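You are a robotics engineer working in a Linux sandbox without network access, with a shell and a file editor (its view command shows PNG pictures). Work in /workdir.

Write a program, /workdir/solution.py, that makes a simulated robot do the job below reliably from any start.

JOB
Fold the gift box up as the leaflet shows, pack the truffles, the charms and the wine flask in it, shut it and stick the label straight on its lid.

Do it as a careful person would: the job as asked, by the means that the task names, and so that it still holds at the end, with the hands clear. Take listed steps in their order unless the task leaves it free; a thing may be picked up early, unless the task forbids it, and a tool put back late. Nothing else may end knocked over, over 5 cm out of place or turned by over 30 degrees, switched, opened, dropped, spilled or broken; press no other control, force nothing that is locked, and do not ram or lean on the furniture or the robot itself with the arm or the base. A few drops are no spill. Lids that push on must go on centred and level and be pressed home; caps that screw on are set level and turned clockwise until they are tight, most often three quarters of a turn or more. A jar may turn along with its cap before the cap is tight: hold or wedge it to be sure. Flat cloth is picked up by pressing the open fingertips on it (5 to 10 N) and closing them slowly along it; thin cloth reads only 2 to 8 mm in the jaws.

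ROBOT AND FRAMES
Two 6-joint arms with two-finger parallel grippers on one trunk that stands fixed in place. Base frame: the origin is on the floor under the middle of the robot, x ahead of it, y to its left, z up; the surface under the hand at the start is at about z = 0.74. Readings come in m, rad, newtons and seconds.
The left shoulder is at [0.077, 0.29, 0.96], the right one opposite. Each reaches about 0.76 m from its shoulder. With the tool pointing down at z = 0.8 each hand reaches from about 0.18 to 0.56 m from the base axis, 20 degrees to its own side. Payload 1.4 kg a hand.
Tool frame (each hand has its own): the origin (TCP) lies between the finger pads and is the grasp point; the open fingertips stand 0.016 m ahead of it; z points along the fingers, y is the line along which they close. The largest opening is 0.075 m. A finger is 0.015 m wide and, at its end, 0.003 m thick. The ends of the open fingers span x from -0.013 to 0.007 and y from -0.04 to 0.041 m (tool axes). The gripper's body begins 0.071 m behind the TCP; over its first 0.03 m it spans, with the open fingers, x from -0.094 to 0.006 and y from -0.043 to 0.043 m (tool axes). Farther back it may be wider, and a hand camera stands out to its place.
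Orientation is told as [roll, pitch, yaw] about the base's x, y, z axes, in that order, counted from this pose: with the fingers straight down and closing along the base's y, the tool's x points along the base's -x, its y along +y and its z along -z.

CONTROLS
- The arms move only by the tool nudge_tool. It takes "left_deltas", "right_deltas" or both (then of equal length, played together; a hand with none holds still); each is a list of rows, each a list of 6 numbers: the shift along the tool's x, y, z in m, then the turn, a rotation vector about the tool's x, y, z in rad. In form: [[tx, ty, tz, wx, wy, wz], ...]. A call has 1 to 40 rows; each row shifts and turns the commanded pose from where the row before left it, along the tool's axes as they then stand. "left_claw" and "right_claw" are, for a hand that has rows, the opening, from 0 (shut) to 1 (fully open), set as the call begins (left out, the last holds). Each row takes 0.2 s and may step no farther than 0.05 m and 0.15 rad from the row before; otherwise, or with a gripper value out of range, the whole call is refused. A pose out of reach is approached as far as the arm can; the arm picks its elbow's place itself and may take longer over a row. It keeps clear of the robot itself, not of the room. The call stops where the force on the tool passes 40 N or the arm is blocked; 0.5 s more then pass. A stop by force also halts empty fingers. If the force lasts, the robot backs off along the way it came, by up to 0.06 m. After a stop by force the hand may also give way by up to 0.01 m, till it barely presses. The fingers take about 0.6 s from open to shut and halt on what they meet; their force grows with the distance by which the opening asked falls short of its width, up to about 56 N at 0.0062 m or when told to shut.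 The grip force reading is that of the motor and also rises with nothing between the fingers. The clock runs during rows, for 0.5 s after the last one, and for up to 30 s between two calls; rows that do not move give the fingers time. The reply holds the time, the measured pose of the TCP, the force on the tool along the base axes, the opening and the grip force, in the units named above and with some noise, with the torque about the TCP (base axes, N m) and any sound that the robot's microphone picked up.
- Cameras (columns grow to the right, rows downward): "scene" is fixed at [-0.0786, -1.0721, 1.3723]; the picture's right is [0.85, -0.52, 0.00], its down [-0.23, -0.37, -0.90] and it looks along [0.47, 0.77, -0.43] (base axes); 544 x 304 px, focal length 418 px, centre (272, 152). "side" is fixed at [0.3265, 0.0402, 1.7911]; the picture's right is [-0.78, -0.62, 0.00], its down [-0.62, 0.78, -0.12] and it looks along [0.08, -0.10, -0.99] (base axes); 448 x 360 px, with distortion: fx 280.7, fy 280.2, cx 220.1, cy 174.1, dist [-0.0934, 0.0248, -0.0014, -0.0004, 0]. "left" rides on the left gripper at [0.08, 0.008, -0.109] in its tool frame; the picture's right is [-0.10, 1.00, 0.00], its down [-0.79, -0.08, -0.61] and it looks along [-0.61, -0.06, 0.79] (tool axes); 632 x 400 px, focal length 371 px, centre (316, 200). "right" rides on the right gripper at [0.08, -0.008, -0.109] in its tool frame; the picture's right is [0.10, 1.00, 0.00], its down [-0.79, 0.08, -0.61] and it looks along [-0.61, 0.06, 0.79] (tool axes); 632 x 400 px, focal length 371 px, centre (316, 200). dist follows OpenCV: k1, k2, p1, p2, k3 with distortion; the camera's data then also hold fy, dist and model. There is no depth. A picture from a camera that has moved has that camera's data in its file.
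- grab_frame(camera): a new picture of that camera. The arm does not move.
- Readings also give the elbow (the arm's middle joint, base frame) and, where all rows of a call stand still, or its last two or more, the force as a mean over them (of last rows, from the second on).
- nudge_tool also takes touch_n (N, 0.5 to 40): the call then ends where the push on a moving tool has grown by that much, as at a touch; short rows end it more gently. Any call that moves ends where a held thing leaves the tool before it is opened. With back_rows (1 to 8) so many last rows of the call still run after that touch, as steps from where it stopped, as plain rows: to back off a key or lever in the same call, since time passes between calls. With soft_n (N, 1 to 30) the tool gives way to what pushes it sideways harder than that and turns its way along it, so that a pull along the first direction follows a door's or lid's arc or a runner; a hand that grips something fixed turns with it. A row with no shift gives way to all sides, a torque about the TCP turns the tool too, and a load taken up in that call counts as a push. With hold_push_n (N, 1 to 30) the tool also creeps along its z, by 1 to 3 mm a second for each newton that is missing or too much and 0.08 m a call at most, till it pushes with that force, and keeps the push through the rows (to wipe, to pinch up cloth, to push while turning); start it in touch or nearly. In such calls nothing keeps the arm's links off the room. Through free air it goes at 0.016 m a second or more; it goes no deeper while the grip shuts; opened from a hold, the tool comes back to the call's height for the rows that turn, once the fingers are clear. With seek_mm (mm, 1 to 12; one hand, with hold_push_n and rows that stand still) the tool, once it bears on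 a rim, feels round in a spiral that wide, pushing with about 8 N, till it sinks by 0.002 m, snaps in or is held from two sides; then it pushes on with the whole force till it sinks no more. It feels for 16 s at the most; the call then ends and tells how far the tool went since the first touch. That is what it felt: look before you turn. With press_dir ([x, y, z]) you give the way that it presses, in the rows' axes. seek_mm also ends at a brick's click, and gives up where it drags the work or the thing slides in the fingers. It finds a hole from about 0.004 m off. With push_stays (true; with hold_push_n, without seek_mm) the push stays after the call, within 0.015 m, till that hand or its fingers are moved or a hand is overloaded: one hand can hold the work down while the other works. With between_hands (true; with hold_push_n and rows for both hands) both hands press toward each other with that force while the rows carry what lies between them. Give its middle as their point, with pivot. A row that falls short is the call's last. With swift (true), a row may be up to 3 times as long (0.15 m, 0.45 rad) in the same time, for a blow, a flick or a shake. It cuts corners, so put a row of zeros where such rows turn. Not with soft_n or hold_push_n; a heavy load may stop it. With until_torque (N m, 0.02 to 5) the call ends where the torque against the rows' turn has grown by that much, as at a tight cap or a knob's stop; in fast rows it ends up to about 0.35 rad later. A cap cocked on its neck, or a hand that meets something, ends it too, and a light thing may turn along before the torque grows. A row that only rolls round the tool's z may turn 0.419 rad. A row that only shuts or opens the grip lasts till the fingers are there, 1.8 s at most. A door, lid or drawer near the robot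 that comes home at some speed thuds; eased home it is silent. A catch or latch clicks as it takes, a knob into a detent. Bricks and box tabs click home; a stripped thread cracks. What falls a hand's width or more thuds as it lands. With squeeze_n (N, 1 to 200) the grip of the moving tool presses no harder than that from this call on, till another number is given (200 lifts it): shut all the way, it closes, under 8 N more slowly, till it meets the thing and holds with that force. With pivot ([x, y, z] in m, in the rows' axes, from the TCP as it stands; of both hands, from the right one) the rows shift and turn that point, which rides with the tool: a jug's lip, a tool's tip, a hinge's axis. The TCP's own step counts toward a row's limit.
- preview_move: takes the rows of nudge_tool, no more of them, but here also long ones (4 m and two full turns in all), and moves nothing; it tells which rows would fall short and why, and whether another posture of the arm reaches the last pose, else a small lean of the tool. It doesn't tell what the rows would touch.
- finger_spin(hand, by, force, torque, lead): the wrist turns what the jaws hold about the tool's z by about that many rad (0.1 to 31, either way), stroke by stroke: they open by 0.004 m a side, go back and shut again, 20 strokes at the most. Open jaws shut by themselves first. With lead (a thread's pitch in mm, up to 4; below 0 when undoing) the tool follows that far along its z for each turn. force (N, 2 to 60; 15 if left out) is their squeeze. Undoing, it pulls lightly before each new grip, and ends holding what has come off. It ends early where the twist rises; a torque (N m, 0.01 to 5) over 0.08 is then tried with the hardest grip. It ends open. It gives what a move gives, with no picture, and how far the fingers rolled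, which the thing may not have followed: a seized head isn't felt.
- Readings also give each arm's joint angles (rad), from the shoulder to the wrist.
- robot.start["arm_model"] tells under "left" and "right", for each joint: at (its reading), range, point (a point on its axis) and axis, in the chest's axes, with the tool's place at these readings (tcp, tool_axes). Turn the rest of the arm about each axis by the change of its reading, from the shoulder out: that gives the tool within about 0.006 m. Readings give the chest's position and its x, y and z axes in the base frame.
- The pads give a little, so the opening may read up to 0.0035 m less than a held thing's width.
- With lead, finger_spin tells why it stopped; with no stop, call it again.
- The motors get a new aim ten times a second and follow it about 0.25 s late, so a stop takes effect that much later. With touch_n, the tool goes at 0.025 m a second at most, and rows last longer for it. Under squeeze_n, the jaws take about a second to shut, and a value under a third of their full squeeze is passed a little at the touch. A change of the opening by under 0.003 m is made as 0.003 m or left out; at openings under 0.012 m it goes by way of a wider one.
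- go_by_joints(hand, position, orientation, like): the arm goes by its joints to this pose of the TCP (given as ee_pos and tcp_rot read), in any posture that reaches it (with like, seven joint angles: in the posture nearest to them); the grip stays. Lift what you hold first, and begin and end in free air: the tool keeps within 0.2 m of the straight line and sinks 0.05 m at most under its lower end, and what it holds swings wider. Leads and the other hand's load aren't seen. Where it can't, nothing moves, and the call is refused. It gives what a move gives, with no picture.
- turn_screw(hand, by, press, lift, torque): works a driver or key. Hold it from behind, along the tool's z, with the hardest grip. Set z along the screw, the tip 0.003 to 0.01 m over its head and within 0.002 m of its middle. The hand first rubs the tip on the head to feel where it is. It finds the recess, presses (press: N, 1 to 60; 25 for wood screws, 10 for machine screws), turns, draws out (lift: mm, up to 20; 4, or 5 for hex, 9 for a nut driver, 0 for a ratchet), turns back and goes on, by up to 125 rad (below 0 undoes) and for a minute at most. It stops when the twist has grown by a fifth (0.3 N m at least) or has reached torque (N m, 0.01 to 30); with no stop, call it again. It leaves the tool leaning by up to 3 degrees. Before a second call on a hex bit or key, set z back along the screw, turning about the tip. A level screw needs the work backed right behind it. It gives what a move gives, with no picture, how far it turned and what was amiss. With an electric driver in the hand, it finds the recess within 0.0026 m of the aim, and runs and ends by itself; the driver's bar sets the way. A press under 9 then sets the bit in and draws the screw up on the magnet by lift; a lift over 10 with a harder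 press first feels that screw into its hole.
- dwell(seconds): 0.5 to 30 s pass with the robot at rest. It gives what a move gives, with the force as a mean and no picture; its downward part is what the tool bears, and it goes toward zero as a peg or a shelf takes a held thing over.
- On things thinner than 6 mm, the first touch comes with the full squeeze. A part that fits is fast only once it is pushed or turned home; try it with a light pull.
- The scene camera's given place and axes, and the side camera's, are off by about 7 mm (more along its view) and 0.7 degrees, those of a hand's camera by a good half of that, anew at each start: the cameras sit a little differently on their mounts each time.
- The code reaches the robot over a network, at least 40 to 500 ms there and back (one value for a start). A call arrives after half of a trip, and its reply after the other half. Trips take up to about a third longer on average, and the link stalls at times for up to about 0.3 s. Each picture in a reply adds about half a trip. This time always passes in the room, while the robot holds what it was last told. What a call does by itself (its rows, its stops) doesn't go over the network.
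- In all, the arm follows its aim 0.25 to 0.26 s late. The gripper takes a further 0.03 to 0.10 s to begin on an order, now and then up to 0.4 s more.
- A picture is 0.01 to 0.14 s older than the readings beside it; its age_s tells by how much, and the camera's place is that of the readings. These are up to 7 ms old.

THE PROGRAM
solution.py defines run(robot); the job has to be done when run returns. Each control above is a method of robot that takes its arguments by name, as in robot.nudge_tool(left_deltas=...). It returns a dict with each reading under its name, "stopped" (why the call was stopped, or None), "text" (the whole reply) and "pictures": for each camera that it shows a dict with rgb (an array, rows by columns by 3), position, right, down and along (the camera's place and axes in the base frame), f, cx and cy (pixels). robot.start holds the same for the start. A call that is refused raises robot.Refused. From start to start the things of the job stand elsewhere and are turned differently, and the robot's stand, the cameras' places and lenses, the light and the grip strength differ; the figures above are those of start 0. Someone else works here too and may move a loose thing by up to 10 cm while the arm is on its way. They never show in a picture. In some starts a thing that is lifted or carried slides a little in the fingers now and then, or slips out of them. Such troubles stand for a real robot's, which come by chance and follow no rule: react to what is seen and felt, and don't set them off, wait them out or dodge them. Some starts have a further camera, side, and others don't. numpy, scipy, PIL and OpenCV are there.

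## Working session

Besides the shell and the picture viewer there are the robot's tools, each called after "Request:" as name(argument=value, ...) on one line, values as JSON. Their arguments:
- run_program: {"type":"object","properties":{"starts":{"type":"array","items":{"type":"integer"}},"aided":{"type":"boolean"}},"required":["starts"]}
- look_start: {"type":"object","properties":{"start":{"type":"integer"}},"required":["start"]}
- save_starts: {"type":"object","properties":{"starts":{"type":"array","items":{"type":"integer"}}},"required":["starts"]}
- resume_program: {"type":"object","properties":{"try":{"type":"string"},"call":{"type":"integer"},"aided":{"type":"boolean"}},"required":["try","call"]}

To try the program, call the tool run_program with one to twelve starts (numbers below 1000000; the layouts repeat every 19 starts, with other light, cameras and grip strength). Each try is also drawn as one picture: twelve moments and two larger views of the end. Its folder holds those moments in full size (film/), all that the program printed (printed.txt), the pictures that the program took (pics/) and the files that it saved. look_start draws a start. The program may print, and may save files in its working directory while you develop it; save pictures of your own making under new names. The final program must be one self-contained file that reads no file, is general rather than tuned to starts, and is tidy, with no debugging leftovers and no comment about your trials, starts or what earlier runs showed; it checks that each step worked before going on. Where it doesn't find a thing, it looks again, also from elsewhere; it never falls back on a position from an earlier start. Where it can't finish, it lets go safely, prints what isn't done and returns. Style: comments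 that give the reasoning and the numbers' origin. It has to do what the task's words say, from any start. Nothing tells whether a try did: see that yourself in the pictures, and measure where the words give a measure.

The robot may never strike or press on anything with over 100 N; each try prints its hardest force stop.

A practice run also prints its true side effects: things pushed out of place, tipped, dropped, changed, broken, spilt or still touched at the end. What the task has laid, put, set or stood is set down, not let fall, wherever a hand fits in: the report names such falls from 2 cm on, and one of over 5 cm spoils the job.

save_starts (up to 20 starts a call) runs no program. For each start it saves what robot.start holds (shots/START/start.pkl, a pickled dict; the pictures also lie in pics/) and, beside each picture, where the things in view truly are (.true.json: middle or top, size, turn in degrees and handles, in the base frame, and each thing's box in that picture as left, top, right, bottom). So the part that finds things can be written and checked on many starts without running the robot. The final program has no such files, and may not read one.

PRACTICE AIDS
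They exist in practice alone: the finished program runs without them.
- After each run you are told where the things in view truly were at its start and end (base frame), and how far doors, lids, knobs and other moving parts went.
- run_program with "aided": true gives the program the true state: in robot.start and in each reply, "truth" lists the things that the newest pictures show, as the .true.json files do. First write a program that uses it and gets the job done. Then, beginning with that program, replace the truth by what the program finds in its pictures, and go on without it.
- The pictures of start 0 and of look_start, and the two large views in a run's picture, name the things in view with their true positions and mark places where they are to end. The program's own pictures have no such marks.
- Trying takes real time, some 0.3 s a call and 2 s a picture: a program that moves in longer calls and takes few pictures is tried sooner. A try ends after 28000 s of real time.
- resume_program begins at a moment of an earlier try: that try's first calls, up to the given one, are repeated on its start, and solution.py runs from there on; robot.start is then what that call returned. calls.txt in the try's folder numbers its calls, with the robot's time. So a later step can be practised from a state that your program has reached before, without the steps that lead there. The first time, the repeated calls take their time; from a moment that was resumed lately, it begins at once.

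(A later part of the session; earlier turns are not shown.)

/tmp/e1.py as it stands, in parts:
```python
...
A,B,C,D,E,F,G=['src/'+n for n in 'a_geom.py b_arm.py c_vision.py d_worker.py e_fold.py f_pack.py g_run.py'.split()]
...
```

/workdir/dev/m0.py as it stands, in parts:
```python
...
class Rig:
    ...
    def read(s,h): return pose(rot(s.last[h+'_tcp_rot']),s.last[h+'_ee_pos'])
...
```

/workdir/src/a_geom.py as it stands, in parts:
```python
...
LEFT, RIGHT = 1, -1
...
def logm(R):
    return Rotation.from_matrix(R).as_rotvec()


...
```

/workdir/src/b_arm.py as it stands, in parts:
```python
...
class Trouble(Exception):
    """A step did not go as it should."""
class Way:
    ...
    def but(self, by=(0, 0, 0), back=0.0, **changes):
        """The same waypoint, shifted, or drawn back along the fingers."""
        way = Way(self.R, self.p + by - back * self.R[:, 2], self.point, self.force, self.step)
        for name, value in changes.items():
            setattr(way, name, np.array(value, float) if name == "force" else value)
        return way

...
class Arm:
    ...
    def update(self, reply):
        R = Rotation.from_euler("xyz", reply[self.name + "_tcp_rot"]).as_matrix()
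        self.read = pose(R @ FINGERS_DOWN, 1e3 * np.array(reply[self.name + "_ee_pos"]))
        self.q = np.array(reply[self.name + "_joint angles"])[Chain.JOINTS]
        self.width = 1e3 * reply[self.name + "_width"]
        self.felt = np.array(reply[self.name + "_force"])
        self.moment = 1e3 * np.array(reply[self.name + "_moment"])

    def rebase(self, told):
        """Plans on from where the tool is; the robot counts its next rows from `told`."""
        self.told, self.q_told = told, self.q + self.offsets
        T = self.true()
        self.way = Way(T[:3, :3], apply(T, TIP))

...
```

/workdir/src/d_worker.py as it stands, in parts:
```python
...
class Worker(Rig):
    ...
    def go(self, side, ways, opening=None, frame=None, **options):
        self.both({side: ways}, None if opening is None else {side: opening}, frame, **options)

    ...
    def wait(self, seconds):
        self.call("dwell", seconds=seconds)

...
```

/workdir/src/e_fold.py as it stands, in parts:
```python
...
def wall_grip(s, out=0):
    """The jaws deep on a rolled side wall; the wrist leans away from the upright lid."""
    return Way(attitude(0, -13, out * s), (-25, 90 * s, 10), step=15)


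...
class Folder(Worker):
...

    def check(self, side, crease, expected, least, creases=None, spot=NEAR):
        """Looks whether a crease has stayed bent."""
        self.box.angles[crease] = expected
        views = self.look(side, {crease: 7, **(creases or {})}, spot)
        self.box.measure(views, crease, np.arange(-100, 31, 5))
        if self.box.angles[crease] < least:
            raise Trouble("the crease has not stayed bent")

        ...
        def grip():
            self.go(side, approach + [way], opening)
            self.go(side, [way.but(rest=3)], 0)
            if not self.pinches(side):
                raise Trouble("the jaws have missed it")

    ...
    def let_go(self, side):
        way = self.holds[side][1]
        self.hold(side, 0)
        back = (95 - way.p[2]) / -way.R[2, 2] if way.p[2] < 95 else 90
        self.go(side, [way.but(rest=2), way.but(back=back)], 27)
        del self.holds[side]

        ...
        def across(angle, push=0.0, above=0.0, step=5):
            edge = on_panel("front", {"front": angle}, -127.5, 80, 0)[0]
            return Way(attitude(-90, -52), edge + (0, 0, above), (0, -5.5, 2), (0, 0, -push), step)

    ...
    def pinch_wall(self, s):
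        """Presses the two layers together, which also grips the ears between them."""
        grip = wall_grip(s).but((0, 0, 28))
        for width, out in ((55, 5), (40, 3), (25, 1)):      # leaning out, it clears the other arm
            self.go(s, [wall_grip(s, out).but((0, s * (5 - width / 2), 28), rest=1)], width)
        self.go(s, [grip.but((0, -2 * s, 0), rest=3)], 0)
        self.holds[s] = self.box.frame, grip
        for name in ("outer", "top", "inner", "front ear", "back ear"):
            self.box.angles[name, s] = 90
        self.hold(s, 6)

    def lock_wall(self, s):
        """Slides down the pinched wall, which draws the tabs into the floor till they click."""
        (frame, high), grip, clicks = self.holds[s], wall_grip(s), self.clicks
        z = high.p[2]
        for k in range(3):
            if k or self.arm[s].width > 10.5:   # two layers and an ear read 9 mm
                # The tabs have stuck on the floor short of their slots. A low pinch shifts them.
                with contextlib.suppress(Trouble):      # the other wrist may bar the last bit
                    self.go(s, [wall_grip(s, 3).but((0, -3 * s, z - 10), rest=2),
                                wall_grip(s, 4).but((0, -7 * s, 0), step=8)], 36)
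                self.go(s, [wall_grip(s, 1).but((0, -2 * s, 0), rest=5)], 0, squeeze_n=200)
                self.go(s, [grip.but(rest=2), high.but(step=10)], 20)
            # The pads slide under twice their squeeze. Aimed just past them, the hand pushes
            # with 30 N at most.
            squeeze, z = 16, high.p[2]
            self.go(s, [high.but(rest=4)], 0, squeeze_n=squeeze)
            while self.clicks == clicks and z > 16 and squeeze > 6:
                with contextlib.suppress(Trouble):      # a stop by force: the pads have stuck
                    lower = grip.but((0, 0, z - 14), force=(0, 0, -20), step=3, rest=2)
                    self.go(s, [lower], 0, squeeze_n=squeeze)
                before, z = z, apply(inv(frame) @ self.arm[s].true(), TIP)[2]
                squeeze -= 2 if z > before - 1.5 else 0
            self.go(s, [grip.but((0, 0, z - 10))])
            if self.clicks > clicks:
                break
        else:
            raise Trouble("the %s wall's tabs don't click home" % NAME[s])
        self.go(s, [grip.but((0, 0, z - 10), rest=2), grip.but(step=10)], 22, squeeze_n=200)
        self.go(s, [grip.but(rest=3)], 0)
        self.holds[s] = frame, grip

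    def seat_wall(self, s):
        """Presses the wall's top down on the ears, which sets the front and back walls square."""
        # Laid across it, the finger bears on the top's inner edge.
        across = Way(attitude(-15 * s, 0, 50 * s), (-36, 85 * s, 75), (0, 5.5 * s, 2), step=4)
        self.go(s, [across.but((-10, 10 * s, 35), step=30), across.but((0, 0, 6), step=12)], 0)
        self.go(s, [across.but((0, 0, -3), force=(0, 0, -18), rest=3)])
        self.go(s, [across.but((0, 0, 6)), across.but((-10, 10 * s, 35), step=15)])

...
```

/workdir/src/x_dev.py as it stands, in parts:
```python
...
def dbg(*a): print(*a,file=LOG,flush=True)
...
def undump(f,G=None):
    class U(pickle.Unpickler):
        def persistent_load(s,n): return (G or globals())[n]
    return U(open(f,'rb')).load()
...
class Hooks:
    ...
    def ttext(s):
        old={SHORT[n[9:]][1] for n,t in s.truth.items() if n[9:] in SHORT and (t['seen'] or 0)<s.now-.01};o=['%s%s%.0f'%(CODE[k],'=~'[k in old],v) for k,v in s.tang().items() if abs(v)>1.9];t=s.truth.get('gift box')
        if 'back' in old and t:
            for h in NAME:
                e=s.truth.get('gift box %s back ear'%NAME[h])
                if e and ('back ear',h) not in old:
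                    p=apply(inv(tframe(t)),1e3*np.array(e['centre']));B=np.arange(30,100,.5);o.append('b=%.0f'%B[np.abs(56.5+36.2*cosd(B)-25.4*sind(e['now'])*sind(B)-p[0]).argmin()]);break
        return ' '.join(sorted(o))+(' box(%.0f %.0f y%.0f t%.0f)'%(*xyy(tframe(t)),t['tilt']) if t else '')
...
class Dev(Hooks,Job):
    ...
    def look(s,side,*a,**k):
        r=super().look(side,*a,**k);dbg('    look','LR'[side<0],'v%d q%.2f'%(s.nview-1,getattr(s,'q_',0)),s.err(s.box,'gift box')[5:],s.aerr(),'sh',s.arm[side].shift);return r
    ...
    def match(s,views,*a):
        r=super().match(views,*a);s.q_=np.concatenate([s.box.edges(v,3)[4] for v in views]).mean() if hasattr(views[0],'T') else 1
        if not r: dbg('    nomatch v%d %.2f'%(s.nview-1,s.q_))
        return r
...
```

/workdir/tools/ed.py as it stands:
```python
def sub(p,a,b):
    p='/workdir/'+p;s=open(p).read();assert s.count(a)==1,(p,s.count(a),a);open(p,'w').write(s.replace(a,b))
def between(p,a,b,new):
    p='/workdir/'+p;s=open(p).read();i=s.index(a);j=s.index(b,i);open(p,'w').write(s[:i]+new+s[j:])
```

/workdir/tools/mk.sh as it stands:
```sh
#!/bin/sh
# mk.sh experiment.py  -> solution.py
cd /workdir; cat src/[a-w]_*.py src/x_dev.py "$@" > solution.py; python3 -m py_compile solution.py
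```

```bash
cd /workdir; for s in 316 315; do echo == $s; sed -n '/take_lid/,$p' runs/166_start$s/dbg.txt | cut -c1-210; done; tail -18 runs/166_start316/calls.txt | tr '\n' ';'
```

```text
== 316
407 c149 take_lid  | B~85 F~86 L=4 b=86 lbe=77 lfe=83 li=3 lo=32 lt=6 rfe~-6 box(337 -1 y1 t0)
      c167 L [-36 214  45]>[-36 215  44] F[1 1 0] w0 | B~85 F~86 L=4 b=87 lbe=77 lfe=83 li=3 lo=32 lt=6 rfe~-6 box(337 -1 y1 t0)
      c168 L [-34  86 122]>[-34  87 121] F[0 1 0] w0 | B~85 F~86 L=4 b=86 lbe=87 lfe=86 li=5 lo=72 lt=8 rfe~-6 box(337 -1 y1 t0)
      c169 L [-34  84 122]>[-35  87 119] F[-1  1 -1] w75 | B~85 F~86 L=4 b=86 lbe=90 lfe=90 li=5 lo=90 lt=8 rfe~-6 box(337 -1 y1 t0)
      c170 L [-34  42  48]>[-36  50  44] F[-2  2  3] w75 | B~85 F=84 L=4 b=86 lbe=90 lfe=90 li=39 lo=90 lt=92 rfe~-6 box(337 -1 y1 t0)
422 c166 roll_wall L | B~85 F=84 L=4 b=86 lbe=90 lfe=90 li=39 lo=90 lt=92 rfe~-6 box(337 -1 y1 t0)
      c171 L [-25  67  38]>[-28  69  37] F[-2  2  2] w55 | B=85 F=85 L=4 lbe=89 lfe=90 li=36 lo=88 lt=94 rfe~-6 box(337 0 y1 t0)
      c172 L [-25  75  38]>[-27  77  36] F[-2  2  0] w39 | B=86 F=86 L=4 lbe=90 lfe=90 li=46 lo=90 lt=97 rfe~-6 box(337 0 y1 t0)
      c173 L [-25  82  38]>[-27  84  36] F[ 1  0 -1] w24 | B=86 F=86 L=4 lbe=90 lfe=90 li=63 lo=90 lt=98 rfe~-6 box(337 -1 y1 t1)
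      c174 L [-25  88  38]>[-27  86  36] F[1 2 0] w19 | B~86 F=86 L=4 b=86 lbe=90 lfe=90 li=79 lo=90 lt=86 rfe~-6 box(337 -1 y1 t0)
      c175 L [-25  90  38]>[-28  87  35] F[-1  2  4] w18 | B~86 F=86 L=4 b=86 lbe=90 lfe=90 li=85 lo=90 lt=82 rfe~-6 box(337 -1 y1 t0)
429 c170 pinch_wall L | B~86 F=86 L=4 b=86 lbe=90 lfe=90 li=85 lo=90 lt=82 rfe~-6 box(337 -1 y1 t0)
      c176 L [-25  83  10]>[-23  80  11] F[ 0 -1  4] w36 | B=85 F=86 L=4 lbe=89 lfe=89 li=69 lo=89 lt=89 rfe~-6 box(337 0 y1 t0)
      c177 L [-25  88  10]>[-25  91  10] F[-1  2  4] w8 | B=85 F=86 L=4 lbe=90 lfe=90 li=109 lo=90 lt=71 rfe~-6 box(337 -1 y1 t0)
      c178 L [-25  90  38]>[-26  91  36] F[ 1  0 -1] w20 | B~85 F=86 L=4 b=84 lbe=90 lfe=90 li=109 lo=90 lt=70 rfe~-6 box(337 -1 y1 t0)
      c179 L [-25  90  38]>[-25  91  36] F[0 1 0] w10 | B~85 F=86 L=4 b=84 lbe=90 lfe=90 li=110 lo=90 lt=69 rfe~-6 box(337 -1 y1 t0)
   !! heard: click, click
      c180 L [-25  90  34]>[-27  93  29] F[ 1  0 18] w9 | B~85 F=87 L=4 b=86 lbe=90 lfe=90 li=98 lo=90 lt=82 rfe~-6 box(337 -1 y1 t0)
      c181 L [-25  90  29]>[-25  92  30] F[0 0 9] w9 | B~85 F=88 L=3 b=86 lbe=90 lfe=90 li=98 lo=90 lt=82 rfe~-6 box(337 -1 y1 t0)
      c182 L [-25  90  10]>[-24  91  10] F[-2  2  3] w22 | B=87 F=88 L=3 lbe=90 lfe=90 li=98 lo=90 lt=82 rfe~-6 box(337 0 y0 t1)
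      c183 L [-25  90  10]>[-24  92  10] F[-1  1  2] w8 | B=87 F=88 L=3 lbe=90 lfe=90 li=98 lo=90 lt=82 rfe~-6 box(337 0 y0 t1)
445 c175 lock_wall L | B=87 F=88 L=3 lbe=90 lfe=90 li=98 lo=90 lt=82 rfe~-6 box(337 0 y0 t1)
SAVED s4 call 185 t=449
END B=87 F=88 L~3 lbe=90 lfe=90 li=98 lo=90 lt=82 rfe~-6 box(338 -1 y1 t1) c[-51, 277, 13, -2, 0] l[26, -445, 75, 16, 0] t[34, 274, 13, -2, 0] w[119, 271, 15, -2, 0]
== 315
344 c140 take_lid  | B~85 F~87 L=4 b=85 lbe=77 lfe=83 lo=32 rfe~-15 box(331 0 y0 t0)
      c158 L [-36 214  45]>[-35 214  47] F[1 1 1] w0 | B=85 F~87 L=4 lbe=77 lfe=83 lo=32 rfe~-15 box(331 0 y0 t0)
      c159 L [-34  86 122]>[-36  85 123] F[ 1 -1  0] w0 | B~85 F~87 L=4 b=84 lbe=87 lfe=87 li=3 lo=74 lt=4 rfe~-15 box(331 0 y0 t0)
      c160 L [-34  84 122]>[-34  85 121] F[0 1 0] w75 | B~85 F~87 L=4 b=84 lbe=90 lfe=90 li=4 lo=90 lt=5 rfe~-15 box(331 0 y0 t0)
      c161 L [-34  42  48]>[-36  47  46] F[0 0 4] w75 | B~85 F=85 L=4 b=84 lbe=90 lfe=90 li=35 lo=90 lt=95 rfe~-15 box(331 0 y0 t0)
358 c157 roll_wall L | B~85 F=85 L=4 b=84 lbe=90 lfe=90 li=35 lo=90 lt=95 rfe~-15 box(331 0 y0 t0)
      c162 L [-25  67  38]>[-26  65  40] F[-2  0  2] w55 | B=85 F=85 L=4 lbe=89 lfe=89 li=32 lo=89 lt=94 rfe~-15 box(331 0 y0 t0)
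      c163 L [-25  75  38]>[-26  74  39] F[ 0 -1  2] w40 | B=85 F=86 L=4 lbe=90 lfe=90 li=46 lo=90 lt=95 rfe~-15 box(331 0 y0 t0)
      c164 L [-25  82  38]>[-25  80  39] F[-2  1  0] w25 | B~85 F=86 L=4 b=84 lbe=89 lfe=89 li=60 lo=89 lt=96 rfe~-15 box(331 0 y0 t0)
      c165 L [-25  88  38]>[-26  83  39] F[-1  1  4] w18 | B~85 F=86 L=4 b=84 lbe=90 lfe=90 li=78 lo=90 lt=87 rfe~-15 box(331 0 y0 t0)
      c166 L [-25  90  38]>[-26  84  38] F[ 2 -1 10] w17 | B~85 F=86 L=4 b=84 lbe=90 lfe=90 li=81 lo=90 lt=85 rfe~-15 box(331 0 y0 t0)
365 c161 pinch_wall L | B~85 F=86 L=4 b=84 lbe=90 lfe=90 li=81 lo=90 lt=85 rfe~-15 box(331 0 y0 t0)
      c167 L [-25  83  10]>[-24  79  14] F[0 0 2] w36 | B=85 F=86 L=4 lbe=89 lfe=89 li=70 lo=89 lt=91 rfe~-15 box(331 0 y0 t0)
      c168 L [-25  88  10]>[-26  86  13] F[0 0 2] w8 | B=85 F=86 L=4 lbe=90 lfe=90 li=110 lo=90 lt=70 rfe~-15 box(331 0 y0 t0)
      c169 L [-25  90  38]>[-27  89  38] F[ 0 -1 -1] w20 | B~85 F=86 L=4 b=85 lbe=90 lfe=90 li=109 lo=90 lt=69 rfe~-15 box(331 0 y-1 t0)
      c170 L [-25  90  38]>[-25  87  39] F[ 2 -2  1] w9 | B~85 F=86 L=4 b=86 lbe=90 lfe=90 li=110 lo=90 lt=70 rfe~-15 box(332 0 y-1 t0)
   !! heard: click, click
      c171 L [-25  90  34]>[-28  90  34] F[ 0 -1 23] w9 | B~85 F=86 L=4 b=86 lbe=90 lfe=90 li=99 lo=90 lt=81 rfe~-15 box(332 0 y-1 t0)
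      c172 L [-25  90  34]>[-25  88  37] F[ 0 -1  1] w9 | B~85 F=87 L=3 b=85 lbe=90 lfe=90 li=99 lo=90 lt=81 rfe~-15 box(331 0 y-1 t0)
      c173 L [-25  90  10]>[-25  89  12] F[-1  0  2] w22 | B=87 F=88 L=3 lbe=90 lfe=90 li=98 lo=90 lt=81 rfe~-15 box(332 0 y-1 t1)
      c174 L [-25  90  10]>[-25  88  12] F[ 1 -1  1] w8 | B=87 F=88 L=3 lbe=90 lfe=90 li=99 lo=90 lt=82 rfe~-15 box(332 1 y-1 t1)
380 c166 lock_wall L | B=87 F=88 L=3 lbe=90 lfe=90 li=99 lo=90 lt=82 rfe~-15 box(332 1 y-1 t1)
SAVED s4 call 176 t=384
END B=87 F=88 L~3 lbe=90 lfe=90 li=99 lo=90 lt=82 rfe~-15 box(332 0 y-1 t1) c[1, 372, 13, -7, 0] l[120, -314, 75, -30, 0] t[85, 362, 13, -7, 0] w[169, 350, 15, -7, 0]
168 417.0 s nudge_tool;169 418.4 s nudge_tool;170 421.5 s nudge_tool;171 422.9 s nudge_tool;172 424.6 s nudge_tool;173 425.9 s nudge_tool;174 427.5 s nudge_tool;175 428.8 s nudge_tool;176 430.9 s nudge_tool;177 433.0 s nudge_tool;178 435.0 s nudge_tool;179 437.6 s nudge_tool;180 439.4 s nudge_tool;181 441.0 s nudge_tool;182 443.0 s nudge_tool;183 444.8 s nudge_tool;184 446.2 s nudge_tool;185 449.0 s nudge_tool;
```

```bash
cd /workdir && python3 - <<'E'
import glob,re,collections
C=collections.Counter();N=0;FF=collections.Counter();TR=collections.Counter()
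for f in sorted(glob.glob('runs/1[2-6][0-9]_*/dbg.txt')):
    L=open(f,errors='ignore').read().split('\n');N+=1
    for i,l in enumerate(L):
        if '!!' in l and ('force' in l or 'blocked' in l):
            nx=next((m for m in L[i+1:] if re.match(r'\d+ c\d+ ',m)),'? ? ?')
            C[nx.split()[2]]+=1;print(f.split('/')[1],nx.split('|')[0][:40],'|',re.sub(r'\(the readings.*','',l)[6:110])
        if l.startswith('   FF'): FF[l.split()[2]]+=1
        m=re.match(r'\d+ c\d+ (\w+).*TROUBLE (.{0,30})',l)
        if m: TR[m[1],m[2]]+=1
print(N,C,FF,TR,sep='\n')
E
```

```text
121_start156 125 c33 lift_front  TROUBLE stopped in r | stopped in row 3 (right hand): the force on the tool passed its limit at 43 N 
121_start156 218 c88 flip  TROUBLE stopped in row 32  | stopped in row 32 (right hand): the force on the tool passed its limit at 40 N 
121_start156 461 c195 lock_wall L  | heard: click, click stopped in row 3 (left hand): the force on the tool passed its limit at 41 N 
121_start158 90 c33 lift_front  TROUBLE stopped in ro | stopped in row 3 (right hand): the force on the tool passed its limit at 40 N 
121_start166 391 c148 lock_wall L  | stopped in row 4 (left hand): the force on the tool passed its limit at 41 N 
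121_start166 391 c148 lock_wall L  | heard: click, click stopped in row 5 (left hand): the force on the tool passed its limit at 46 N 
124_start174 264 c121 fold_front_ear L TROUBLE stoppe | stopped in row 11 (left hand): the force on the tool passed its limit at 42 N 
124_start174 273 c127 fold_front_ear L TROUBLE stoppe | stopped in row 11 (left hand): the force on the tool passed its limit at 40 N 
124_start174 287 c133 fold_front_ear L TROUBLE stoppe | stopped in row 14 (left hand): the force on the tool passed its limit at 42 N 
124_start179 456 c197 lock_wall R  | heard: click, click stopped in row 3 (right hand): the force on the tool passed its limit at 41 N 
124_start183 410 c168 lock_wall L  | heard: click, click stopped in row 2 (left hand): the force on the tool passed its limit at 43 N 
128_start194 121 c33 lift_front  TROUBLE stopped in r | stopped in row 4 (left hand): the force on the tool passed its limit at 40 N 
128_start204 111 c33 lift_front  TROUBLE stopped in r | stopped in row 5 (left hand): the force on the tool passed its limit at 40 N 
131_start228 356 c161 lock_wall L  | heard: click, click stopped in row 4 (left hand): the force on the tool passed its limit at 41 N 
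131_start232 148 c63 lift_front  TROUBLE stopped in r | stopped in row 2 (left hand): the force on the tool passed its limit at 40 N 
131_start232 169 c82 lift_front  TROUBLE stopped in r | stopped in row 4 (left hand): the force on the tool passed its limit at 40 N 
131_start233 519 c205 lock_wall R  | heard: click, click stopped in row 2 (right hand): the force on the tool passed its limit at 41 N 
131_start242 361 c151 lock_wall L  | stopped in row 4 (left hand): the force on the tool passed its limit at 41 N 
131_start242 361 c151 lock_wall L  | heard: click, click stopped in row 5 (left hand): the force on the tool passed its limit at 41 N 
134_start232 107 c33 lift_front  TROUBLE stopped in r | stopped in row 4 (right hand): the force on the tool passed its limit at 40 N 
142_start252 409 c183 lock_wall L  | stopped in row 3 (left hand): the force on the tool passed its limit at 42 N 
142_start252 409 c183 lock_wall L  | stopped in row 5 (left hand): the force on the tool passed its limit at 41 N 
142_start252 409 c183 lock_wall L  | heard: click, click stopped in row 4 (left hand): the force on the tool passed its limit at 42 N 
142_start259 694 c293 pack_item truffles  TROUBLE it  | stopped in row 1 (left hand): the force on the tool passed its limit at 40 N 
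144_start247 570 c210 lock_wall R  | stopped in row 4 (right hand): the force on the tool passed its limit at 40 N 
144_start247 570 c210 lock_wall R  | heard: click, click stopped in row 5 (right hand): the force on the tool passed its limit at 42 N 
144_start256 116 c33 lift_front   | stopped in row 1 (right hand): the force on the tool passed its limit at 40 N 
144_start256 287 c129 fold_front_ear L TROUBLE stoppe | stopped in row 22 (left hand): the force on the tool passed its limit at 41 N 
144_start256 302 c136 fold_front_ear L TROUBLE stoppe | stopped in row 22 (left hand): the force on the tool passed its limit at 41 N 
144_start256 317 c143 fold_front_ear L TROUBLE stoppe | stopped in row 24 (left hand): the force on the tool passed its limit at 41 N 
144_start262 1009 c377 peel_label   | stopped in row 1 (right hand): the force on the tool passed its limit at 42 N 
145_start256 291 c129 fold_front_ear L TROUBLE stoppe | stopped in row 4 (left hand): the force on the tool passed its limit at 41 N 
151_start273 108 c33 lift_front  TROUBLE stopped in r | stopped in row 2 (left hand): the force on the tool passed its limit at 40 N 
151_start278 442 c176 lock_wall L  | stopped in row 2 (left hand): the force on the tool passed its limit at 40 N 
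151_start278 442 c176 lock_wall L  | heard: click, click stopped in row 2 (left hand): the force on the tool passed its limit at 51 N 
151_start283 454 c175 lock_wall L TROUBLE the left wa | stopped in row 4 (left hand): the force on the tool passed its limit at 40 N 
151_start283 454 c175 lock_wall L TROUBLE the left wa | stopped in row 2 (left hand): the force on the tool passed its limit at 41 N 
151_start283 454 c175 lock_wall L TROUBLE the left wa | stopped in row 2 (left hand): the force on the tool passed its limit at 42 N 
151_start283 454 c175 lock_wall L TROUBLE the left wa | stopped in row 2 (left hand): the force on the tool passed its limit at 41 N 
151_start283 454 c175 lock_wall L TROUBLE the left wa | stopped in row 5 (left hand): the force on the tool passed its limit at 42 N 
163_start273 670 c273 carry L    | stopped in row 9 (left hand): the force on the tool passed its limit at 54 N 
164_start304 399 c168 lock_wall L  | heard: click, click stopped in row 3 (left hand): the force on the tool passed its limit at 41 N 
133
Counter({'lock_wall': 22, 'lift_front': 9, 'fold_front_ear': 7, 'flip': 1, 'pack_item': 1, 'peel_label': 1, 'carry': 1})
Counter({'pack_item': 4, 'lift_front': 2, 'seat_wall': 1})
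Counter({('fold_wing', 'the crease has not stayed bent'): 27, ('pack_item', "it isn't in the jaws | B~89 F="): 10, ('fold_back_ear', 'the crease has not stayed bent'): 4, ('lift_front', 'the jaws have missed it |  box'): 4, ('pack_item', "it isn't in the jaws | B=89 F="): 4, ('pack_item', "it isn't found | B~89 F~90 lbe"): 3, ('retrieve', 'laying it back: it is out of r'): 3, ('pack_item', 'laying it back: it is out of r'): 3, ('lift_front', 'stopped in row 3 (right hand):'): 2, ('fold_front_ear', 'stopped in row 11 (left hand):'): 2, ('lift_front', 'stopped in row 4 (left hand): '): 2, ('lift_front', 'stopped in row 2 (left hand): '): 2, ('fold_front_ear', 'stopped in row 22 (left hand):'): 2, ('flip', 'stopped in row 32 (right hand)'): 1, ('overfold_front', 'a pose is out of reach | B=54 '): 1, ('set_front', 'a pose is out of reach | B=54 '): 1, ('fold_front_ear', 'stopped in row 14 (left hand):'): 1, ('lock_wall', 'a pose is out of reach | B~88 '): 1, ('flip', "the box isn't seen | B~141 F~-"): 1, ('lift_front', 'stopped in row 5 (left hand): '): 1, ('pack_item', "it isn't in the box | B=89 F=9"): 1, ('lift_front', 'stopped in row 4 (right hand):'): 1, ('lift_front', 'end | F=8 box(365 -129 y27 t0)'): 1, ('fold_front_ear', 'stopped in row 24 (left hand):'): 1, ('fold_front_ear', 'stopped in row 4 (left hand): '): 1, ('pinch_wall', 'a pose is out of reach | B~88 '): 1, ('fold_front_ear', 'a pose is out of reach | B~67 '): 1, ('lock_wall', "the left wall's tabs don't cli"): 1})
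```

```bash
cd /workdir && tools/py - <<'E'
from ed import *
p='src/e_fold.py'
sub(p,'''    def check(self, side, crease, expected''','''    def insist(self, side, ways, opening=None, **options):
        """A move against card, which may jam for a moment and stop the arm: it is then taken up again."""
        with contextlib.suppress(Trouble):
            return self.go(side, ways, opening, **options)
        self.go(side, ways[-1:], opening, **options)

    def check(self, side, crease, expected''')
sub(p,'''            self.go(s, [wall_grip(s, out).but((0, s * (5 - width / 2), 28), rest=1)], width)
        self.go(s, [grip.but((0, -2 * s, 0), rest=3)], 0)''','''            self.insist(s, [wall_grip(s, out).but((0, s * (5 - width / 2), 28), rest=1)], width)
        self.insist(s, [grip.but((0, -2 * s, 0), rest=3)], 0)''')
sub(p,'''                self.go(s, [wall_grip(s, 1).but((0, -2 * s, 0), rest=5)], 0, squeeze_n=200)
                self.go(s, [grip.but(rest=2), high.but(step=10)], 20)''','''                with contextlib.suppress(Trouble):      # the click will tell whether it has worked
                    self.insist(s, [wall_grip(s, 1).but((0, -2 * s, 0), rest=5)], 0, squeeze_n=200)
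                self.insist(s, [grip.but(rest=2), high.but(step=10)], 20)''')
sub(p,'''            self.go(s, [high.but(rest=4)], 0, squeeze_n=squeeze)''','''            self.insist(s, [high.but(rest=4)], 0, squeeze_n=squeeze)''')
sub(p,'''            self.go(s, [grip.but((0, 0, z - 10))])''','''            self.insist(s, [grip.but((0, 0, z - 10))])''')
sub(p,'''        self.go(s, [grip.but((0, 0, z - 10), rest=2), grip.but(step=10)], 22, squeeze_n=200)
        self.go(s, [grip.but(rest=3)], 0)''','''        self.insist(s, [grip.but((0, 0, z - 10), rest=2), grip.but(step=10)], 22, squeeze_n=200)
        self.insist(s, [grip.but(rest=3)], 0)''')
sub(p,'''        self.go(s, [across.but((0, 0, -3), force=(0, 0, -18), rest=3)])
''','''        with contextlib.suppress(Trouble):      # a stop by force has pressed it all the same
            self.go(s, [across.but((0, 0, -3), force=(0, 0, -18), rest=3)])
''')
E
awk 'length>104{print FILENAME": "FNR": "length}' src/[a-w]_*.py
cat > dev/q2.py <<'E'


def run(robot):
    g=robot.g=Dev(robot,'166_start316/c175',180);g.watch=('lock_wall',)
    dbg(robot.start['text'][:400])
    g.wait(0.5);A=g.arm[LEFT];A.told=A.read;A.rebase(A.told);dbg('w',A.width,A.felt,g.ttext());A.width=18
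    n=[0];go=g.go
    def g2(*a,**k):
        n[0]+=1
        if n[0]==1: return
        if n[0]==2: del g.go;raise Trouble('fake')
    g.go=g2
    g.lock_wall(LEFT);g.let_go(RIGHT);g.box.angles.update(back=84, front=87, lid=0)
    g.look(RIGHT,{"front": 3, "back": 3, "lid": 4});dbg(g.ttext())
E
tools/mk.sh dev/q2.py; ls runs/166_start316/c175.pkl
```

```text
src/e_fold.py: 60: 106
runs/166_start316/c175.pkl
```

Request:
resume_program(try="165_start316", call=180, aided=true)

```text
start 316: the program crashed; ended at 440 s after 1 calls; force stops 1, the hardest at 40 N; side effects: gift box lid is still touched; gift box flap is still touched; gift box right dust is still touched; gift box left side is still touched; gift box left inner is still touched; picture: runs/167_start316/film.png
truly, at the start (base frame, m): gift box middle [0.28, -0.095, 0.741], turned -105.0 degrees; truffles middle [0.367, 0.269, 0.753], turned -90.0 degrees; gift box inside top [0.284, -0.096, 0.743], turned -105.0 degrees; charms middle [0.282, 0.27, 0.753], turned -90.0 degrees; wine flask middle [0.452, 0.269, 0.755], turned 0.0 degrees; label middle [0.372, -0.445, 0.815], turned -73.0 degrees; gift box left inner wall middle [0.332, 0.105, 0.741], turned to 0.0 degrees (shut 90.0, open 0.0); gift box left wall top middle [0.323, 0.068, 0.741], turned to 0.0 degrees (shut 90.0, open 0.0); gift box left outer wall middle [0.313, 0.03, 0.741], turned to -0.0 degrees (shut 90.0, open 0.0); gift box left front ear middle [0.222, 0.04, 0.741], turned to -0.0 degrees (shut 90.0, open 0.0); gift box left back ear middle [0.397, -0.006, 0.741], turned to 0.0 degrees (shut 90.0, open 0.0); gift tray middle [0.367, 0.269, 0.746], turned -90.0 degrees; gift box back wall middle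 [0.369, -0.118, 0.741], turned to -0.0 degrees (shut 90.0, open 0.0); gift box right outer wall middle [0.247, -0.219, 0.741], turned to -0.0 degrees (shut 90.0, open 0.0); gift box right back ear middle [0.338, -0.229, 0.741], turned to 0.0 degrees (shut 90.0, open 0.0); gift box right wall top middle [0.237, -0.257, 0.741], turned to 0.0 degrees (shut 90.0, open 0.0)
truly, at the end (base frame, m): gift box middle [0.331, 0.0, 0.742], turned -90.0 degrees; truffles middle [0.367, 0.271, 0.753], turned -91.0 degrees; gift box inside top [0.335, 0.0, 0.743], turned -90.0 degrees; charms middle [0.282, 0.272, 0.753], turned -91.0 degrees; wine flask middle [0.452, 0.27, 0.755], turned -1.0 degrees; label middle [0.372, -0.445, 0.815], turned -73.0 degrees; gift box left front ear middle [0.296, 0.09, 0.778], turned to 89.5 degrees (shut 90.0, open 0.0); gift box left outer wall middle [0.33, 0.093, 0.777], turned to 90.0 degrees (shut 90.0, open 0.0); gift box left inner wall middle [0.33, 0.087, 0.78], turned to 111.2 degrees (shut 90.0, open 0.0); gift box left wall top middle [0.33, 0.09, 0.814], turned to 68.8 degrees (shut 90.0, open 0.0); gift box right lid wing middle [0.395, -0.108, 0.867], turned to -0.7 degrees (shut 90.0, open 0.0); gift box left back ear middle [0.364, 0.09, 0.778], turned to 89.5 degrees (shut 90.0, open 0.0); gift box tuck flap middle [0.395, 0.0, 0.954], turned to -0.3 degrees (shut 90.0, open 0.0); gift box lid middle [0.394, 0.0, 0.868], turned to 3.3 degrees (shut 90.0, open 0.0); gift box front wall middle [0.271, -0.001, 0.777], turned to 85.5 degrees (shut 90.0, open 0.0); gift box back wall middle [0.39, 0.0, 0.777], turned to 85.5 degrees (shut 90.0, open 0.0)
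truly, parts that move: gift box left inner wall turns from 90 (shut) to 0 (open) degrees: 0 at the start, 0 to 111.4 on the way, 111.2 at the end; gift box left wall top turns from 90 (shut) to 0 (open) degrees: 0 at the start, 0 to 96.8 on the way, 68.8 at the end; gift box left outer wall turns from 90 (shut) to 0 (open) degrees: -0 at the start, -0.7 to 90.3 on the way, 90 at the end; gift box left front ear turns from 90 (shut) to 0 (open) degrees: -0 at the start, -23.2 to 147.4 on the way, 89.5 at the end; gift box left back ear turns from 90 (shut) to 0 (open) degrees: 0 at the start, 0 to 128.4 on the way, 89.5 at the end; gift box back wall turns from 90 (shut) to 0 (open) degrees: -0 at the start, -0.2 to 138.8 on the way, 85.5 at the end; gift box right outer wall turns from 90 (shut) to 0 (open) degrees: -0 at the start, -4 to 2.5 on the way, 0.5 at the end; gift box right back ear turns from 90 (shut) to 0 (open) degrees: 0 at the start, -0.5 to 1.1 on the way, 0.7 at the end
Traceback (most recent call last):
  File "solution.py", line 2546, in run
    g.lock_wall(LEFT);g.let_go(RIGHT);g.box.angles.update(back=84, front=87, lid=0)
    ~~~~~~~~~~~^^^^^^
  File "solution.py", line 2450, in f
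    if s.keep: dump(s.state(),'c%d.pkl'%c)
               ~~~~^^^^^^^^^^^^^^^^^^^^^^^
  File "solution.py", line 2406, in dump
    def dump(o,f): _P(open(f,'wb')).dump(o)
                   ~~~~~~~~~~~~~~~~~~~~~^^^
AttributeError: Can't get local object 'run.<locals>.g2'
```

```bash
cd /workdir && tools/py - <<'E'
from ed import *
sub('src/e_fold.py','"""A move against card, which may jam for a moment and stop the arm: it is then taken up again."""','"""A move against card that may jam for a moment and stop the arm; it is then taken up again."""')
E
awk 'length>104{print FILENAME": "FNR": "length}' src/[a-w]_*.py; sed -i "s/g.watch=('lock_wall',)/g.watch=('lock_wall',);g.keep=False/" dev/q2.py; tools/mk.sh dev/q2.py; cat runs/167_start316/dbg.txt
```

```text
time_s: 439.1
left_ee_pos: [0.2999, 0.0808, 0.7663]
left_tcp_rot: [-0.07, -0.272, 0.033]
left_force: [1.6, -0.7, 2.2]
left_moment: [0.89, 0.54, 0.03]
left_width: 0.0088
left_grip_force: 54.1
left_joint angles: [0.719, 0.435, 0.0, 2.229, 0.23, 1.703, 0.726]
left_elbow: [0.1591, 0.2139, 1.199]
right_ee_pos: [0.3967, -0.069, 0.9169]
right_tcp_rot: [-0.082, -0.897, 1.663]
right_force: [-0.8, 0.4, 3.4]
w 8.8 [ 2.4 -0.3  2.5] B=86 F=86 L=3 lbe=90 lfe=90 li=111 lo=90 lt=69 rfe~-6 box(331 0 y0 t0)
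```

Request:
resume_program(try="165_start316", call=180, aided=true)

```text
start 316: the program ran to its end; ended at 467 s after 16 calls; force stops 2, the hardest at 42 N; side effects: gift box left side is still touched; gift box left inner is still touched; picture: runs/168_start316/film.png
truly, at the start (base frame, m): gift box middle [0.28, -0.095, 0.741], turned -105.0 degrees; truffles middle [0.367, 0.269, 0.753], turned -90.0 degrees; gift box inside top [0.284, -0.096, 0.743], turned -105.0 degrees; charms middle [0.282, 0.27, 0.753], turned -90.0 degrees; wine flask middle [0.452, 0.269, 0.755], turned 0.0 degrees; label middle [0.372, -0.445, 0.815], turned -73.0 degrees; gift box left inner wall middle [0.332, 0.105, 0.741], turned to 0.0 degrees (shut 90.0, open 0.0); gift box left wall top middle [0.323, 0.068, 0.741], turned to 0.0 degrees (shut 90.0, open 0.0); gift box left outer wall middle [0.313, 0.03, 0.741], turned to -0.0 degrees (shut 90.0, open 0.0); gift box left front ear middle [0.222, 0.04, 0.741], turned to -0.0 degrees (shut 90.0, open 0.0); gift box left back ear middle [0.397, -0.006, 0.741], turned to 0.0 degrees (shut 90.0, open 0.0); gift tray middle [0.367, 0.269, 0.746], turned -90.0 degrees; gift box back wall middle [0.369, -0.118, 0.741], turned to -0.0 degrees (shut 90.0, open 0.0); gift box right outer wall middle [0.247, -0.219, 0.741], turned to -0.0 degrees (shut 90.0, open 0.0); gift box right back ear middle [0.338, -0.229, 0.741], turned to 0.0 degrees (shut 90.0, open 0.0); gift box right wall top middle [0.237, -0.257, 0.741], turned to 0.0 degrees (shut 90.0, open 0.0)
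truly, at the end (base frame, m): gift box middle [0.34, -0.001, 0.742], turned -90.0 degrees; truffles middle [0.367, 0.271, 0.753], turned -91.0 degrees; gift box inside top [0.344, -0.001, 0.744], turned -90.0 degrees; charms middle [0.282, 0.272, 0.753], turned -91.0 degrees; wine flask middle [0.452, 0.27, 0.755], turned -1.0 degrees; label middle [0.372, -0.445, 0.815], turned -73.0 degrees; gift box left front ear middle [0.307, 0.089, 0.777], turned to 89.5 degrees (shut 90.0, open 0.0); gift box left outer wall middle [0.339, 0.092, 0.778], turned to 90.0 degrees (shut 90.0, open 0.0); gift box left inner wall middle [0.339, 0.086, 0.779], turned to 99.2 degrees (shut 90.0, open 0.0); gift box left wall top middle [0.339, 0.089, 0.813], turned to 81.2 degrees (shut 90.0, open 0.0); gift box left back ear middle [0.372, 0.089, 0.777], turned to 89.5 degrees (shut 90.0, open 0.0); gift box front wall middle [0.282, -0.001, 0.777], turned to 87.7 degrees (shut 90.0, open 0.0); gift box right lid wing middle [0.4, -0.109, 0.868], turned to -0.5 degrees (shut 90.0, open 0.0); gift box back wall middle [0.398, -0.001, 0.778], turned to 87.6 degrees (shut 90.0, open 0.0); gift box right front ear middle [0.279, -0.116, 0.776], turned to -7.5 degrees (shut 90.0, open 0.0); gift box left lid wing middle [0.399, 0.108, 0.868], turned to 0.3 degrees (shut 90.0, open 0.0)
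truly, parts that move: gift box left inner wall turns from 90 (shut) to 0 (open) degrees: 0 at the start, 0 to 111.4 on the way, 99.2 at the end; gift box left wall top turns from 90 (shut) to 0 (open) degrees: 0 at the start, 0 to 81.3 on the way, 81.2 at the end; gift box left outer wall turns from 90 (shut) to 0 (open) degrees: -0 at the start, -0 to 90.3 on the way, 90 at the end; gift box left front ear turns from 90 (shut) to 0 (open) degrees: -0 at the start, -0 to 89.9 on the way, 89.5 at the end; gift box left back ear turns from 90 (shut) to 0 (open) degrees: 0 at the start, 0 to 89.5 on the way, 89.5 at the end; gift box back wall turns from 90 (shut) to 0 (open) degrees: -0 at the start, -0 to 87.6 on the way, 87.6 at the end; gift box right outer wall turns from 90 (shut) to 0 (open) degrees: -0 at the start, -0.1 to -0 on the way, -0.1 at the end; gift box right back ear turns from 90 (shut) to 0 (open) degrees: 0 at the start, 0 to 0.6 on the way, 0.6 at the end
```

```bash
cd /workdir && cat runs/168_start316/dbg.txt | cut -c1-200
```

```text
time_s: 439.1
left_ee_pos: [0.2999, 0.0808, 0.7663]
left_tcp_rot: [-0.07, -0.272, 0.033]
left_force: [1.6, -0.7, 2.2]
left_moment: [0.89, 0.54, 0.03]
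left_width: 0.0088
left_grip_force: 54.1
left_joint angles: [0.719, 0.435, 0.0, 2.229, 0.23, 1.703, 0.726]
left_elbow: [0.1591, 0.2139, 1.199]
right_ee_pos: [0.3967, -0.069, 0.9169]
right_tcp_rot: [-0.082, -0.897, 1.663]
right_force: [-0.8, 0.4, 3.4]
w 8.8 [ 2.4 -0.3  2.5] B=86 F=86 L=3 lbe~90 lfe=90 li=111 lo=90 lt=69 rfe~-6 box(331 0 y0 t0)
   !! the left forearm leant on something, up to 6 N
      c182 L [-25  88  10]>[-27  91  11] F[-3  4  4] w8 | B=86 F=86 L=4 lbe~90 lfe=90 li=109 lo=90 lt=71 rfe~-6 box(333 -2 y0 t1)
   !! the left forearm leant on something, up to 5 N
      c183 L [-25  90  38]>[-26  88  37] F[ 2 -1 -3] w20 | B=86 F=86 L=3 lbe~90 lfe=90 li=109 lo=90 lt=69 rfe~-6 box(335 0 y-1 t0)
      c184 L [-25  90  38]>[-26  91  37] F[-1  2  0] w13 | B=86 F=86 L=3 lbe~90 lfe=90 li=104 lo=90 lt=70 rfe~-6 box(335 0 y0 t0)
      c185 L [-25  90  34]>[-28  91  31] F[ 0  1 21] w13 | B=86 F=86 L=3 lbe~90 lfe=90 li=105 lo=90 lt=70 rfe~-6 box(335 0 y0 t0)
      c186 L [-25  90  27]>[-28  93  22] F[-2  2 11] w9 | B=86 F=86 L=3 lbe~90 lfe=90 li=105 lo=90 lt=75 rfe~-6 box(335 0 y0 t0)
      c187 L [-25  90  18]>[-32  96  16] F[-1  2 28] w9 | B=86 F=86 L=3 lbe~90 lfe=90 li=104 lo=90 lt=76 rfe~-6 box(335 0 y0 t0)
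   !! heard: click, click stopped in row 4 (left hand): the force on the tool passed its limit at 42 N (the readings are from after the stop); the commanded pose is now the measured one
      c188 L [-29  93  20]>[-29  93  20] F[ 0  1 18] w9 | B=86 F=86 L=3 lbe~90 lfe=90 li=100 lo=90 lt=80 rfe~-6 box(335 0 y0 t0)
      c189 L [-25  90  20]>[-28  93  20] F[-3  4 19] w9 | B=86 F=87 L=3 lbe~90 lfe=90 li=100 lo=90 lt=80 rfe~-6 box(335 0 y0 t0)
      c190 L [-25  90  10]>[-29  94   6] F[-2  3  7] w22 | B=87 F=88 lbe~90 lfe=90 li=99 lo=90 lt=80 rfe~-6 box(336 0 y-1 t0)
   !! the left forearm leant on something, up to 4 N
      c191 L [-25  90  10]>[-29  93   6] F[-1  1  8] w8 | B=88 F=88 lbe~90 lfe=90 li=99 lo=90 lt=81 rfe~-6 box(337 0 y0 t0)
458 c181 lock_wall L | B=88 F=88 lbe~90 lfe=90 li=99 lo=90 lt=81 rfe~-6 box(337 0 y0 t0)
      c192 R [ 56 -62 166]>[ 61 -62 170] F[ 1  0 -7] w2 | B=88 F=88 lbe~90 lfe=90 li=99 lo=90 lt=81 rfe~-6 box(339 -1 y0 t1)
      c193 R [  58 -133  222]>[  62 -122  235] F[-1  0 -2] w27 | B=88 F=88 lbe~90 lfe=90 li=99 lo=90 lt=81 rfe~-6 box(339 -1 y0 t1)
      c194 R [ -30 -150  145]>[ -23 -131  153] F[0 0 0] w75 | B=88 F=88 lbe~90 lfe=90 li=99 lo=90 lt=81 rfe=-8 box(340 -1 y0 t0)
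    settle off 20.0
    look R v46 q0.99  e(-1.4 -1.0 y0.1) li-9 lt+9 sh [-2.2 -1.7 -1.1]
B~88 F~88 b=89 lbe~90 lfe~90 li~99 lo~90 lt~81 rfe~-8 box(340 -1 y0 t0)
```

```bash
cd /workdir && for r in 164_start304 142_start252 131_start228 151_start278 144_start247; do echo == $r; grep -a -A5 "force on the tool" runs/$r/dbg.txt | cut -c1-130 | grep -a "settle\|look\|lock_wall\|force" ; done; grep -ac "settle off" runs/164_*/dbg.txt; grep -a "settle off" runs/16[34]_*/dbg.txt runs/151*/dbg.txt | head -20; grep -n "def rebase" -A14 src/b_arm.py; grep -n "def call" -A22 src/b_arm.py; python3 - <<'E'
import sys;sys.path.insert(0,'tools')
E
```

```text
== 164_start304
   !! heard: click, click stopped in row 3 (left hand): the force on the tool passed its limit at 41 N (the readings are from afte
399 c168 lock_wall L | B=87 F=88 lbe=90 lfe=90 li=99 lo=90 lt=82 rfe~-15 box(333 1 y0 t0)
    settle off 18.6
    look R v46 q0.99  e(-0.5 1.3 y-0.4) rfe+4 li-8 lt+8 sh [ 0.9  0.2 -5.6]
== 142_start252
   !! stopped in row 3 (left hand): the force on the tool passed its limit at 42 N (the readings are from after the stop); the com
   !! stopped in row 5 (left hand): the force on the tool passed its limit at 41 N (the readings are from after the stop); the com
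   !! heard: click, click stopped in row 4 (left hand): the force on the tool passed its limit at 42 N (the readings are from afte
409 c183 lock_wall L | B=87 F=88 lbe=90 lfe=90 li=100 lo=90 lt=81 rfe~-20 box(331 1 y0 t0)
    settle off 20.4
    look R v50 q0.89  e(1.0 3.3 y-0.2) rfe+15 lt+9 li-9 sh [-1.7 -0.2  0.1]
== 131_start228
   !! heard: click, click stopped in row 4 (left hand): the force on the tool passed its limit at 41 N (the readings are from afte
356 c161 lock_wall L | B=87 F=88 lbe=90 lfe=90 li=99 lo=90 lt=81 rfe~-9 box(332 -1 y1 t0)
    settle off 18.7
    look R v46 q0.98  e(-1.3 2.3 y-0.2) li-9 lt+8 sh [-0.1 -1.0 -1.9]
== 151_start278
   !! stopped in row 2 (left hand): the force on the tool passed its limit at 40 N (the readings are from after the stop); the com
   !! heard: click, click stopped in row 2 (left hand): the force on the tool passed its limit at 51 N (the readings are from afte
442 c176 lock_wall L | B=87 F=88 lbe=90 lfe=90 li=100 lo=90 lt=81 rfe~-7 box(335 2 y0 t0)
    settle off 19.3
    look R v48 q0.92  e(0.1 1.6 y0.0) li-9 lt+9 sh [ 0.0 -0.5 -0.2]
== 144_start247
   !! stopped in row 4 (right hand): the force on the tool passed its limit at 40 N (the readings are from after the stop); the co
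   !! heard: click, click stopped in row 5 (right hand): the force on the tool passed its limit at 42 N (the readings are from aft
570 c210 lock_wall R | B~88 F~91 b=88 lbe=90 lfe=90 li=97 lo=90 lt=84 rbe=90 rfe=90 ri=100 ro=90 rt=81 box(332 53 y1 t0)
runs/164_start301/dbg.txt:15
runs/164_start302/dbg.txt:14
runs/164_start303/dbg.txt:6
runs/164_start304/dbg.txt:12
runs/164_start305/dbg.txt:9
runs/164_start306/dbg.txt:11
runs/164_start307/dbg.txt:14
runs/164_start308/dbg.txt:15
runs/164_start309/dbg.txt:12
runs/164_start310/dbg.txt:24
runs/164_start311/dbg.txt:16
runs/164_start312/dbg.txt:29
runs/163_start267/dbg.txt:    settle off 2.5
runs/163_start267/dbg.txt:    settle off 3.7
runs/163_start267/dbg.txt:    settle off 3.1
runs/163_start267/dbg.txt:    settle off 4.0
runs/163_start267/dbg.txt:    settle off 2.6
runs/163_start267/dbg.txt:    settle off 3.4
runs/163_start267/dbg.txt:    settle off 3.3
runs/163_start267/dbg.txt:    settle off 2.6
runs/163_start267/dbg.txt:    settle off 3.7
runs/163_start267/dbg.txt:    settle off 3.9
runs/163_start267/dbg.txt:    settle off 2.7
runs/163_start267/dbg.txt:    settle off 2.7
runs/163_start267/dbg.txt:    settle off 3.4
runs/163_start270/dbg.txt:    settle off 2.7
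runs/163_start270/dbg.txt:    settle off 2.6
runs/163_start270/dbg.txt:    settle off 3.2
runs/163_start270/dbg.txt:    settle off 3.0
runs/163_start270/dbg.txt:    settle off 3.5
runs/163_start270/dbg.txt:    settle off 2.6
runs/163_start270/dbg.txt:    settle off 3.1
100:    def rebase(self, told):
101-        """Plans on from where the tool is; the robot counts its next rows from `told`."""
102-        self.told, self.q_told = told, self.q + self.offsets
103-        T = self.true()
104-        self.way = Way(T[:3, :3], apply(T, TIP))
105-
106-    def set_errors(self, offsets, at_start):
107-        """Takes the true joint angles less the readings, and the tool's error in its first posture.
108-
109-        What the offsets don't explain of that is put down to where the whole arm stands.
110-        """
111-        self.offsets = np.radians(offsets)
112-        moved = self.chain.forward(self.chain.at + self.offsets)[0] - self.chain.tool
113-        self.stand = at_start - moved[:3, 3]
114-
186:    def call(self, tool, **arguments):
187-        reply = getattr(self.robot, tool)(**arguments)
188-        for arm in self.arm.values():
189-            arm.update(reply)
190-        for line in reply["text"].splitlines():
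191-            self.clicks += line.count("click") if line.startswith("heard") else 0
192-        return reply
193-
194-    def play(self, paths, opening=None, **options):
195-        """Moves through paths = {side: [Way, ...]}, given in the base frame.
196-
197-        Two paths run in step, waypoint by waypoint. `opening` = {side: mm} is set first.
198-        Gives why the move ended early, or None.
199-        """
200-        poses = {s: [] for s in paths}
201-        for k in range(max(map(len, paths.values()))):
202-            ways = {s: path[min(k, len(path) - 1)] for s, path in paths.items()}
203-            n = max(way.rows_from(self.arm[s].way) for s, way in ways.items())
204-            rest = max(path[k].rest for path in paths.values() if k < len(path))
205-            for s, way in ways.items():
206-                arm = self.arm[s]
207-                poses[s] += [arm.command(way.blend(arm.way, (i + 1) / n)) for i in range(n)]
208-                poses[s] += [poses[s][-1]] * rest
```

```bash
cd /workdir && tools/py - <<'E'
from off import *
import numpy as np
st=undump('/workdir/runs/166_start316/c175.pkl',globals())
A=st['arm'][-1]
np.set_printoptions(precision=3,suppress=True)
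print(A.read);print(A.told);print(np.degrees(logm(A.told[:3,:3]@A.read[:3,:3].T)))
E
```

```text
[[  0.062  -0.998  -0.001 401.900]
 [ -0.630  -0.040   0.775 -71.900]
 [ -0.774  -0.047  -0.632 914.300]
 [  0.000   0.000   0.000   1.000]]
[[  0.004  -1.000  -0.014 393.414]
 [ -0.703  -0.013   0.711 -86.896]
 [ -0.711   0.007  -0.703 897.325]
 [  0.000   0.000   0.000   1.000]]
[-5.551  2.989 -1.680]
```

```bash
cd /workdir && python3 - <<'E'
import glob,re,collections
K=collections.Counter();R=collections.defaultdict(list)
for f in sorted(glob.glob('runs/1[2-6][0-9]_*/dbg.txt')):
    L=open(f,errors='ignore').read().split('\n')
    for i,l in enumerate(L):
        if '!!' in l and 'stopped' in l:
            nx=next((m for m in L[i+1:] if re.match(r'\d+ c\d+ ',m)),'? ? ?')
            K[nx.split()[2],re.sub(r'\d+','N',l[l.index('stopped'):])[:170]]+=1
    for i,l in enumerate(L):
        if re.match(r'\d+ c\d+ lock_wall L \|',l):
            j=max(k for k in range(i) if re.match(r'\d+ c\d+ take_lid',L[k]))
            kinds=tuple(sorted({('force' if 'force on' in m else 'left' if 'held thing' in m else 'other')+m[m.index('('):][:6] for m in L[j:i] if '!!' in m and 'stopped' in m}))
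            n=[m for m in L[i+1:i+6]];v=0
            for m in n:
                if 'settle off' in m: v=float(m.split()[-1]);break
                if 'look' in m: break
            R[kinds].append(v)
for k,v in sorted(K.items()): print(v,k)
for k,v in R.items(): print(k,len(v),sorted(v)[-25:])
E
```

```text
Traceback (most recent call last):
  File "<stdin>", line 11, in <module>
ValueError: max() iterable argument is empty
```

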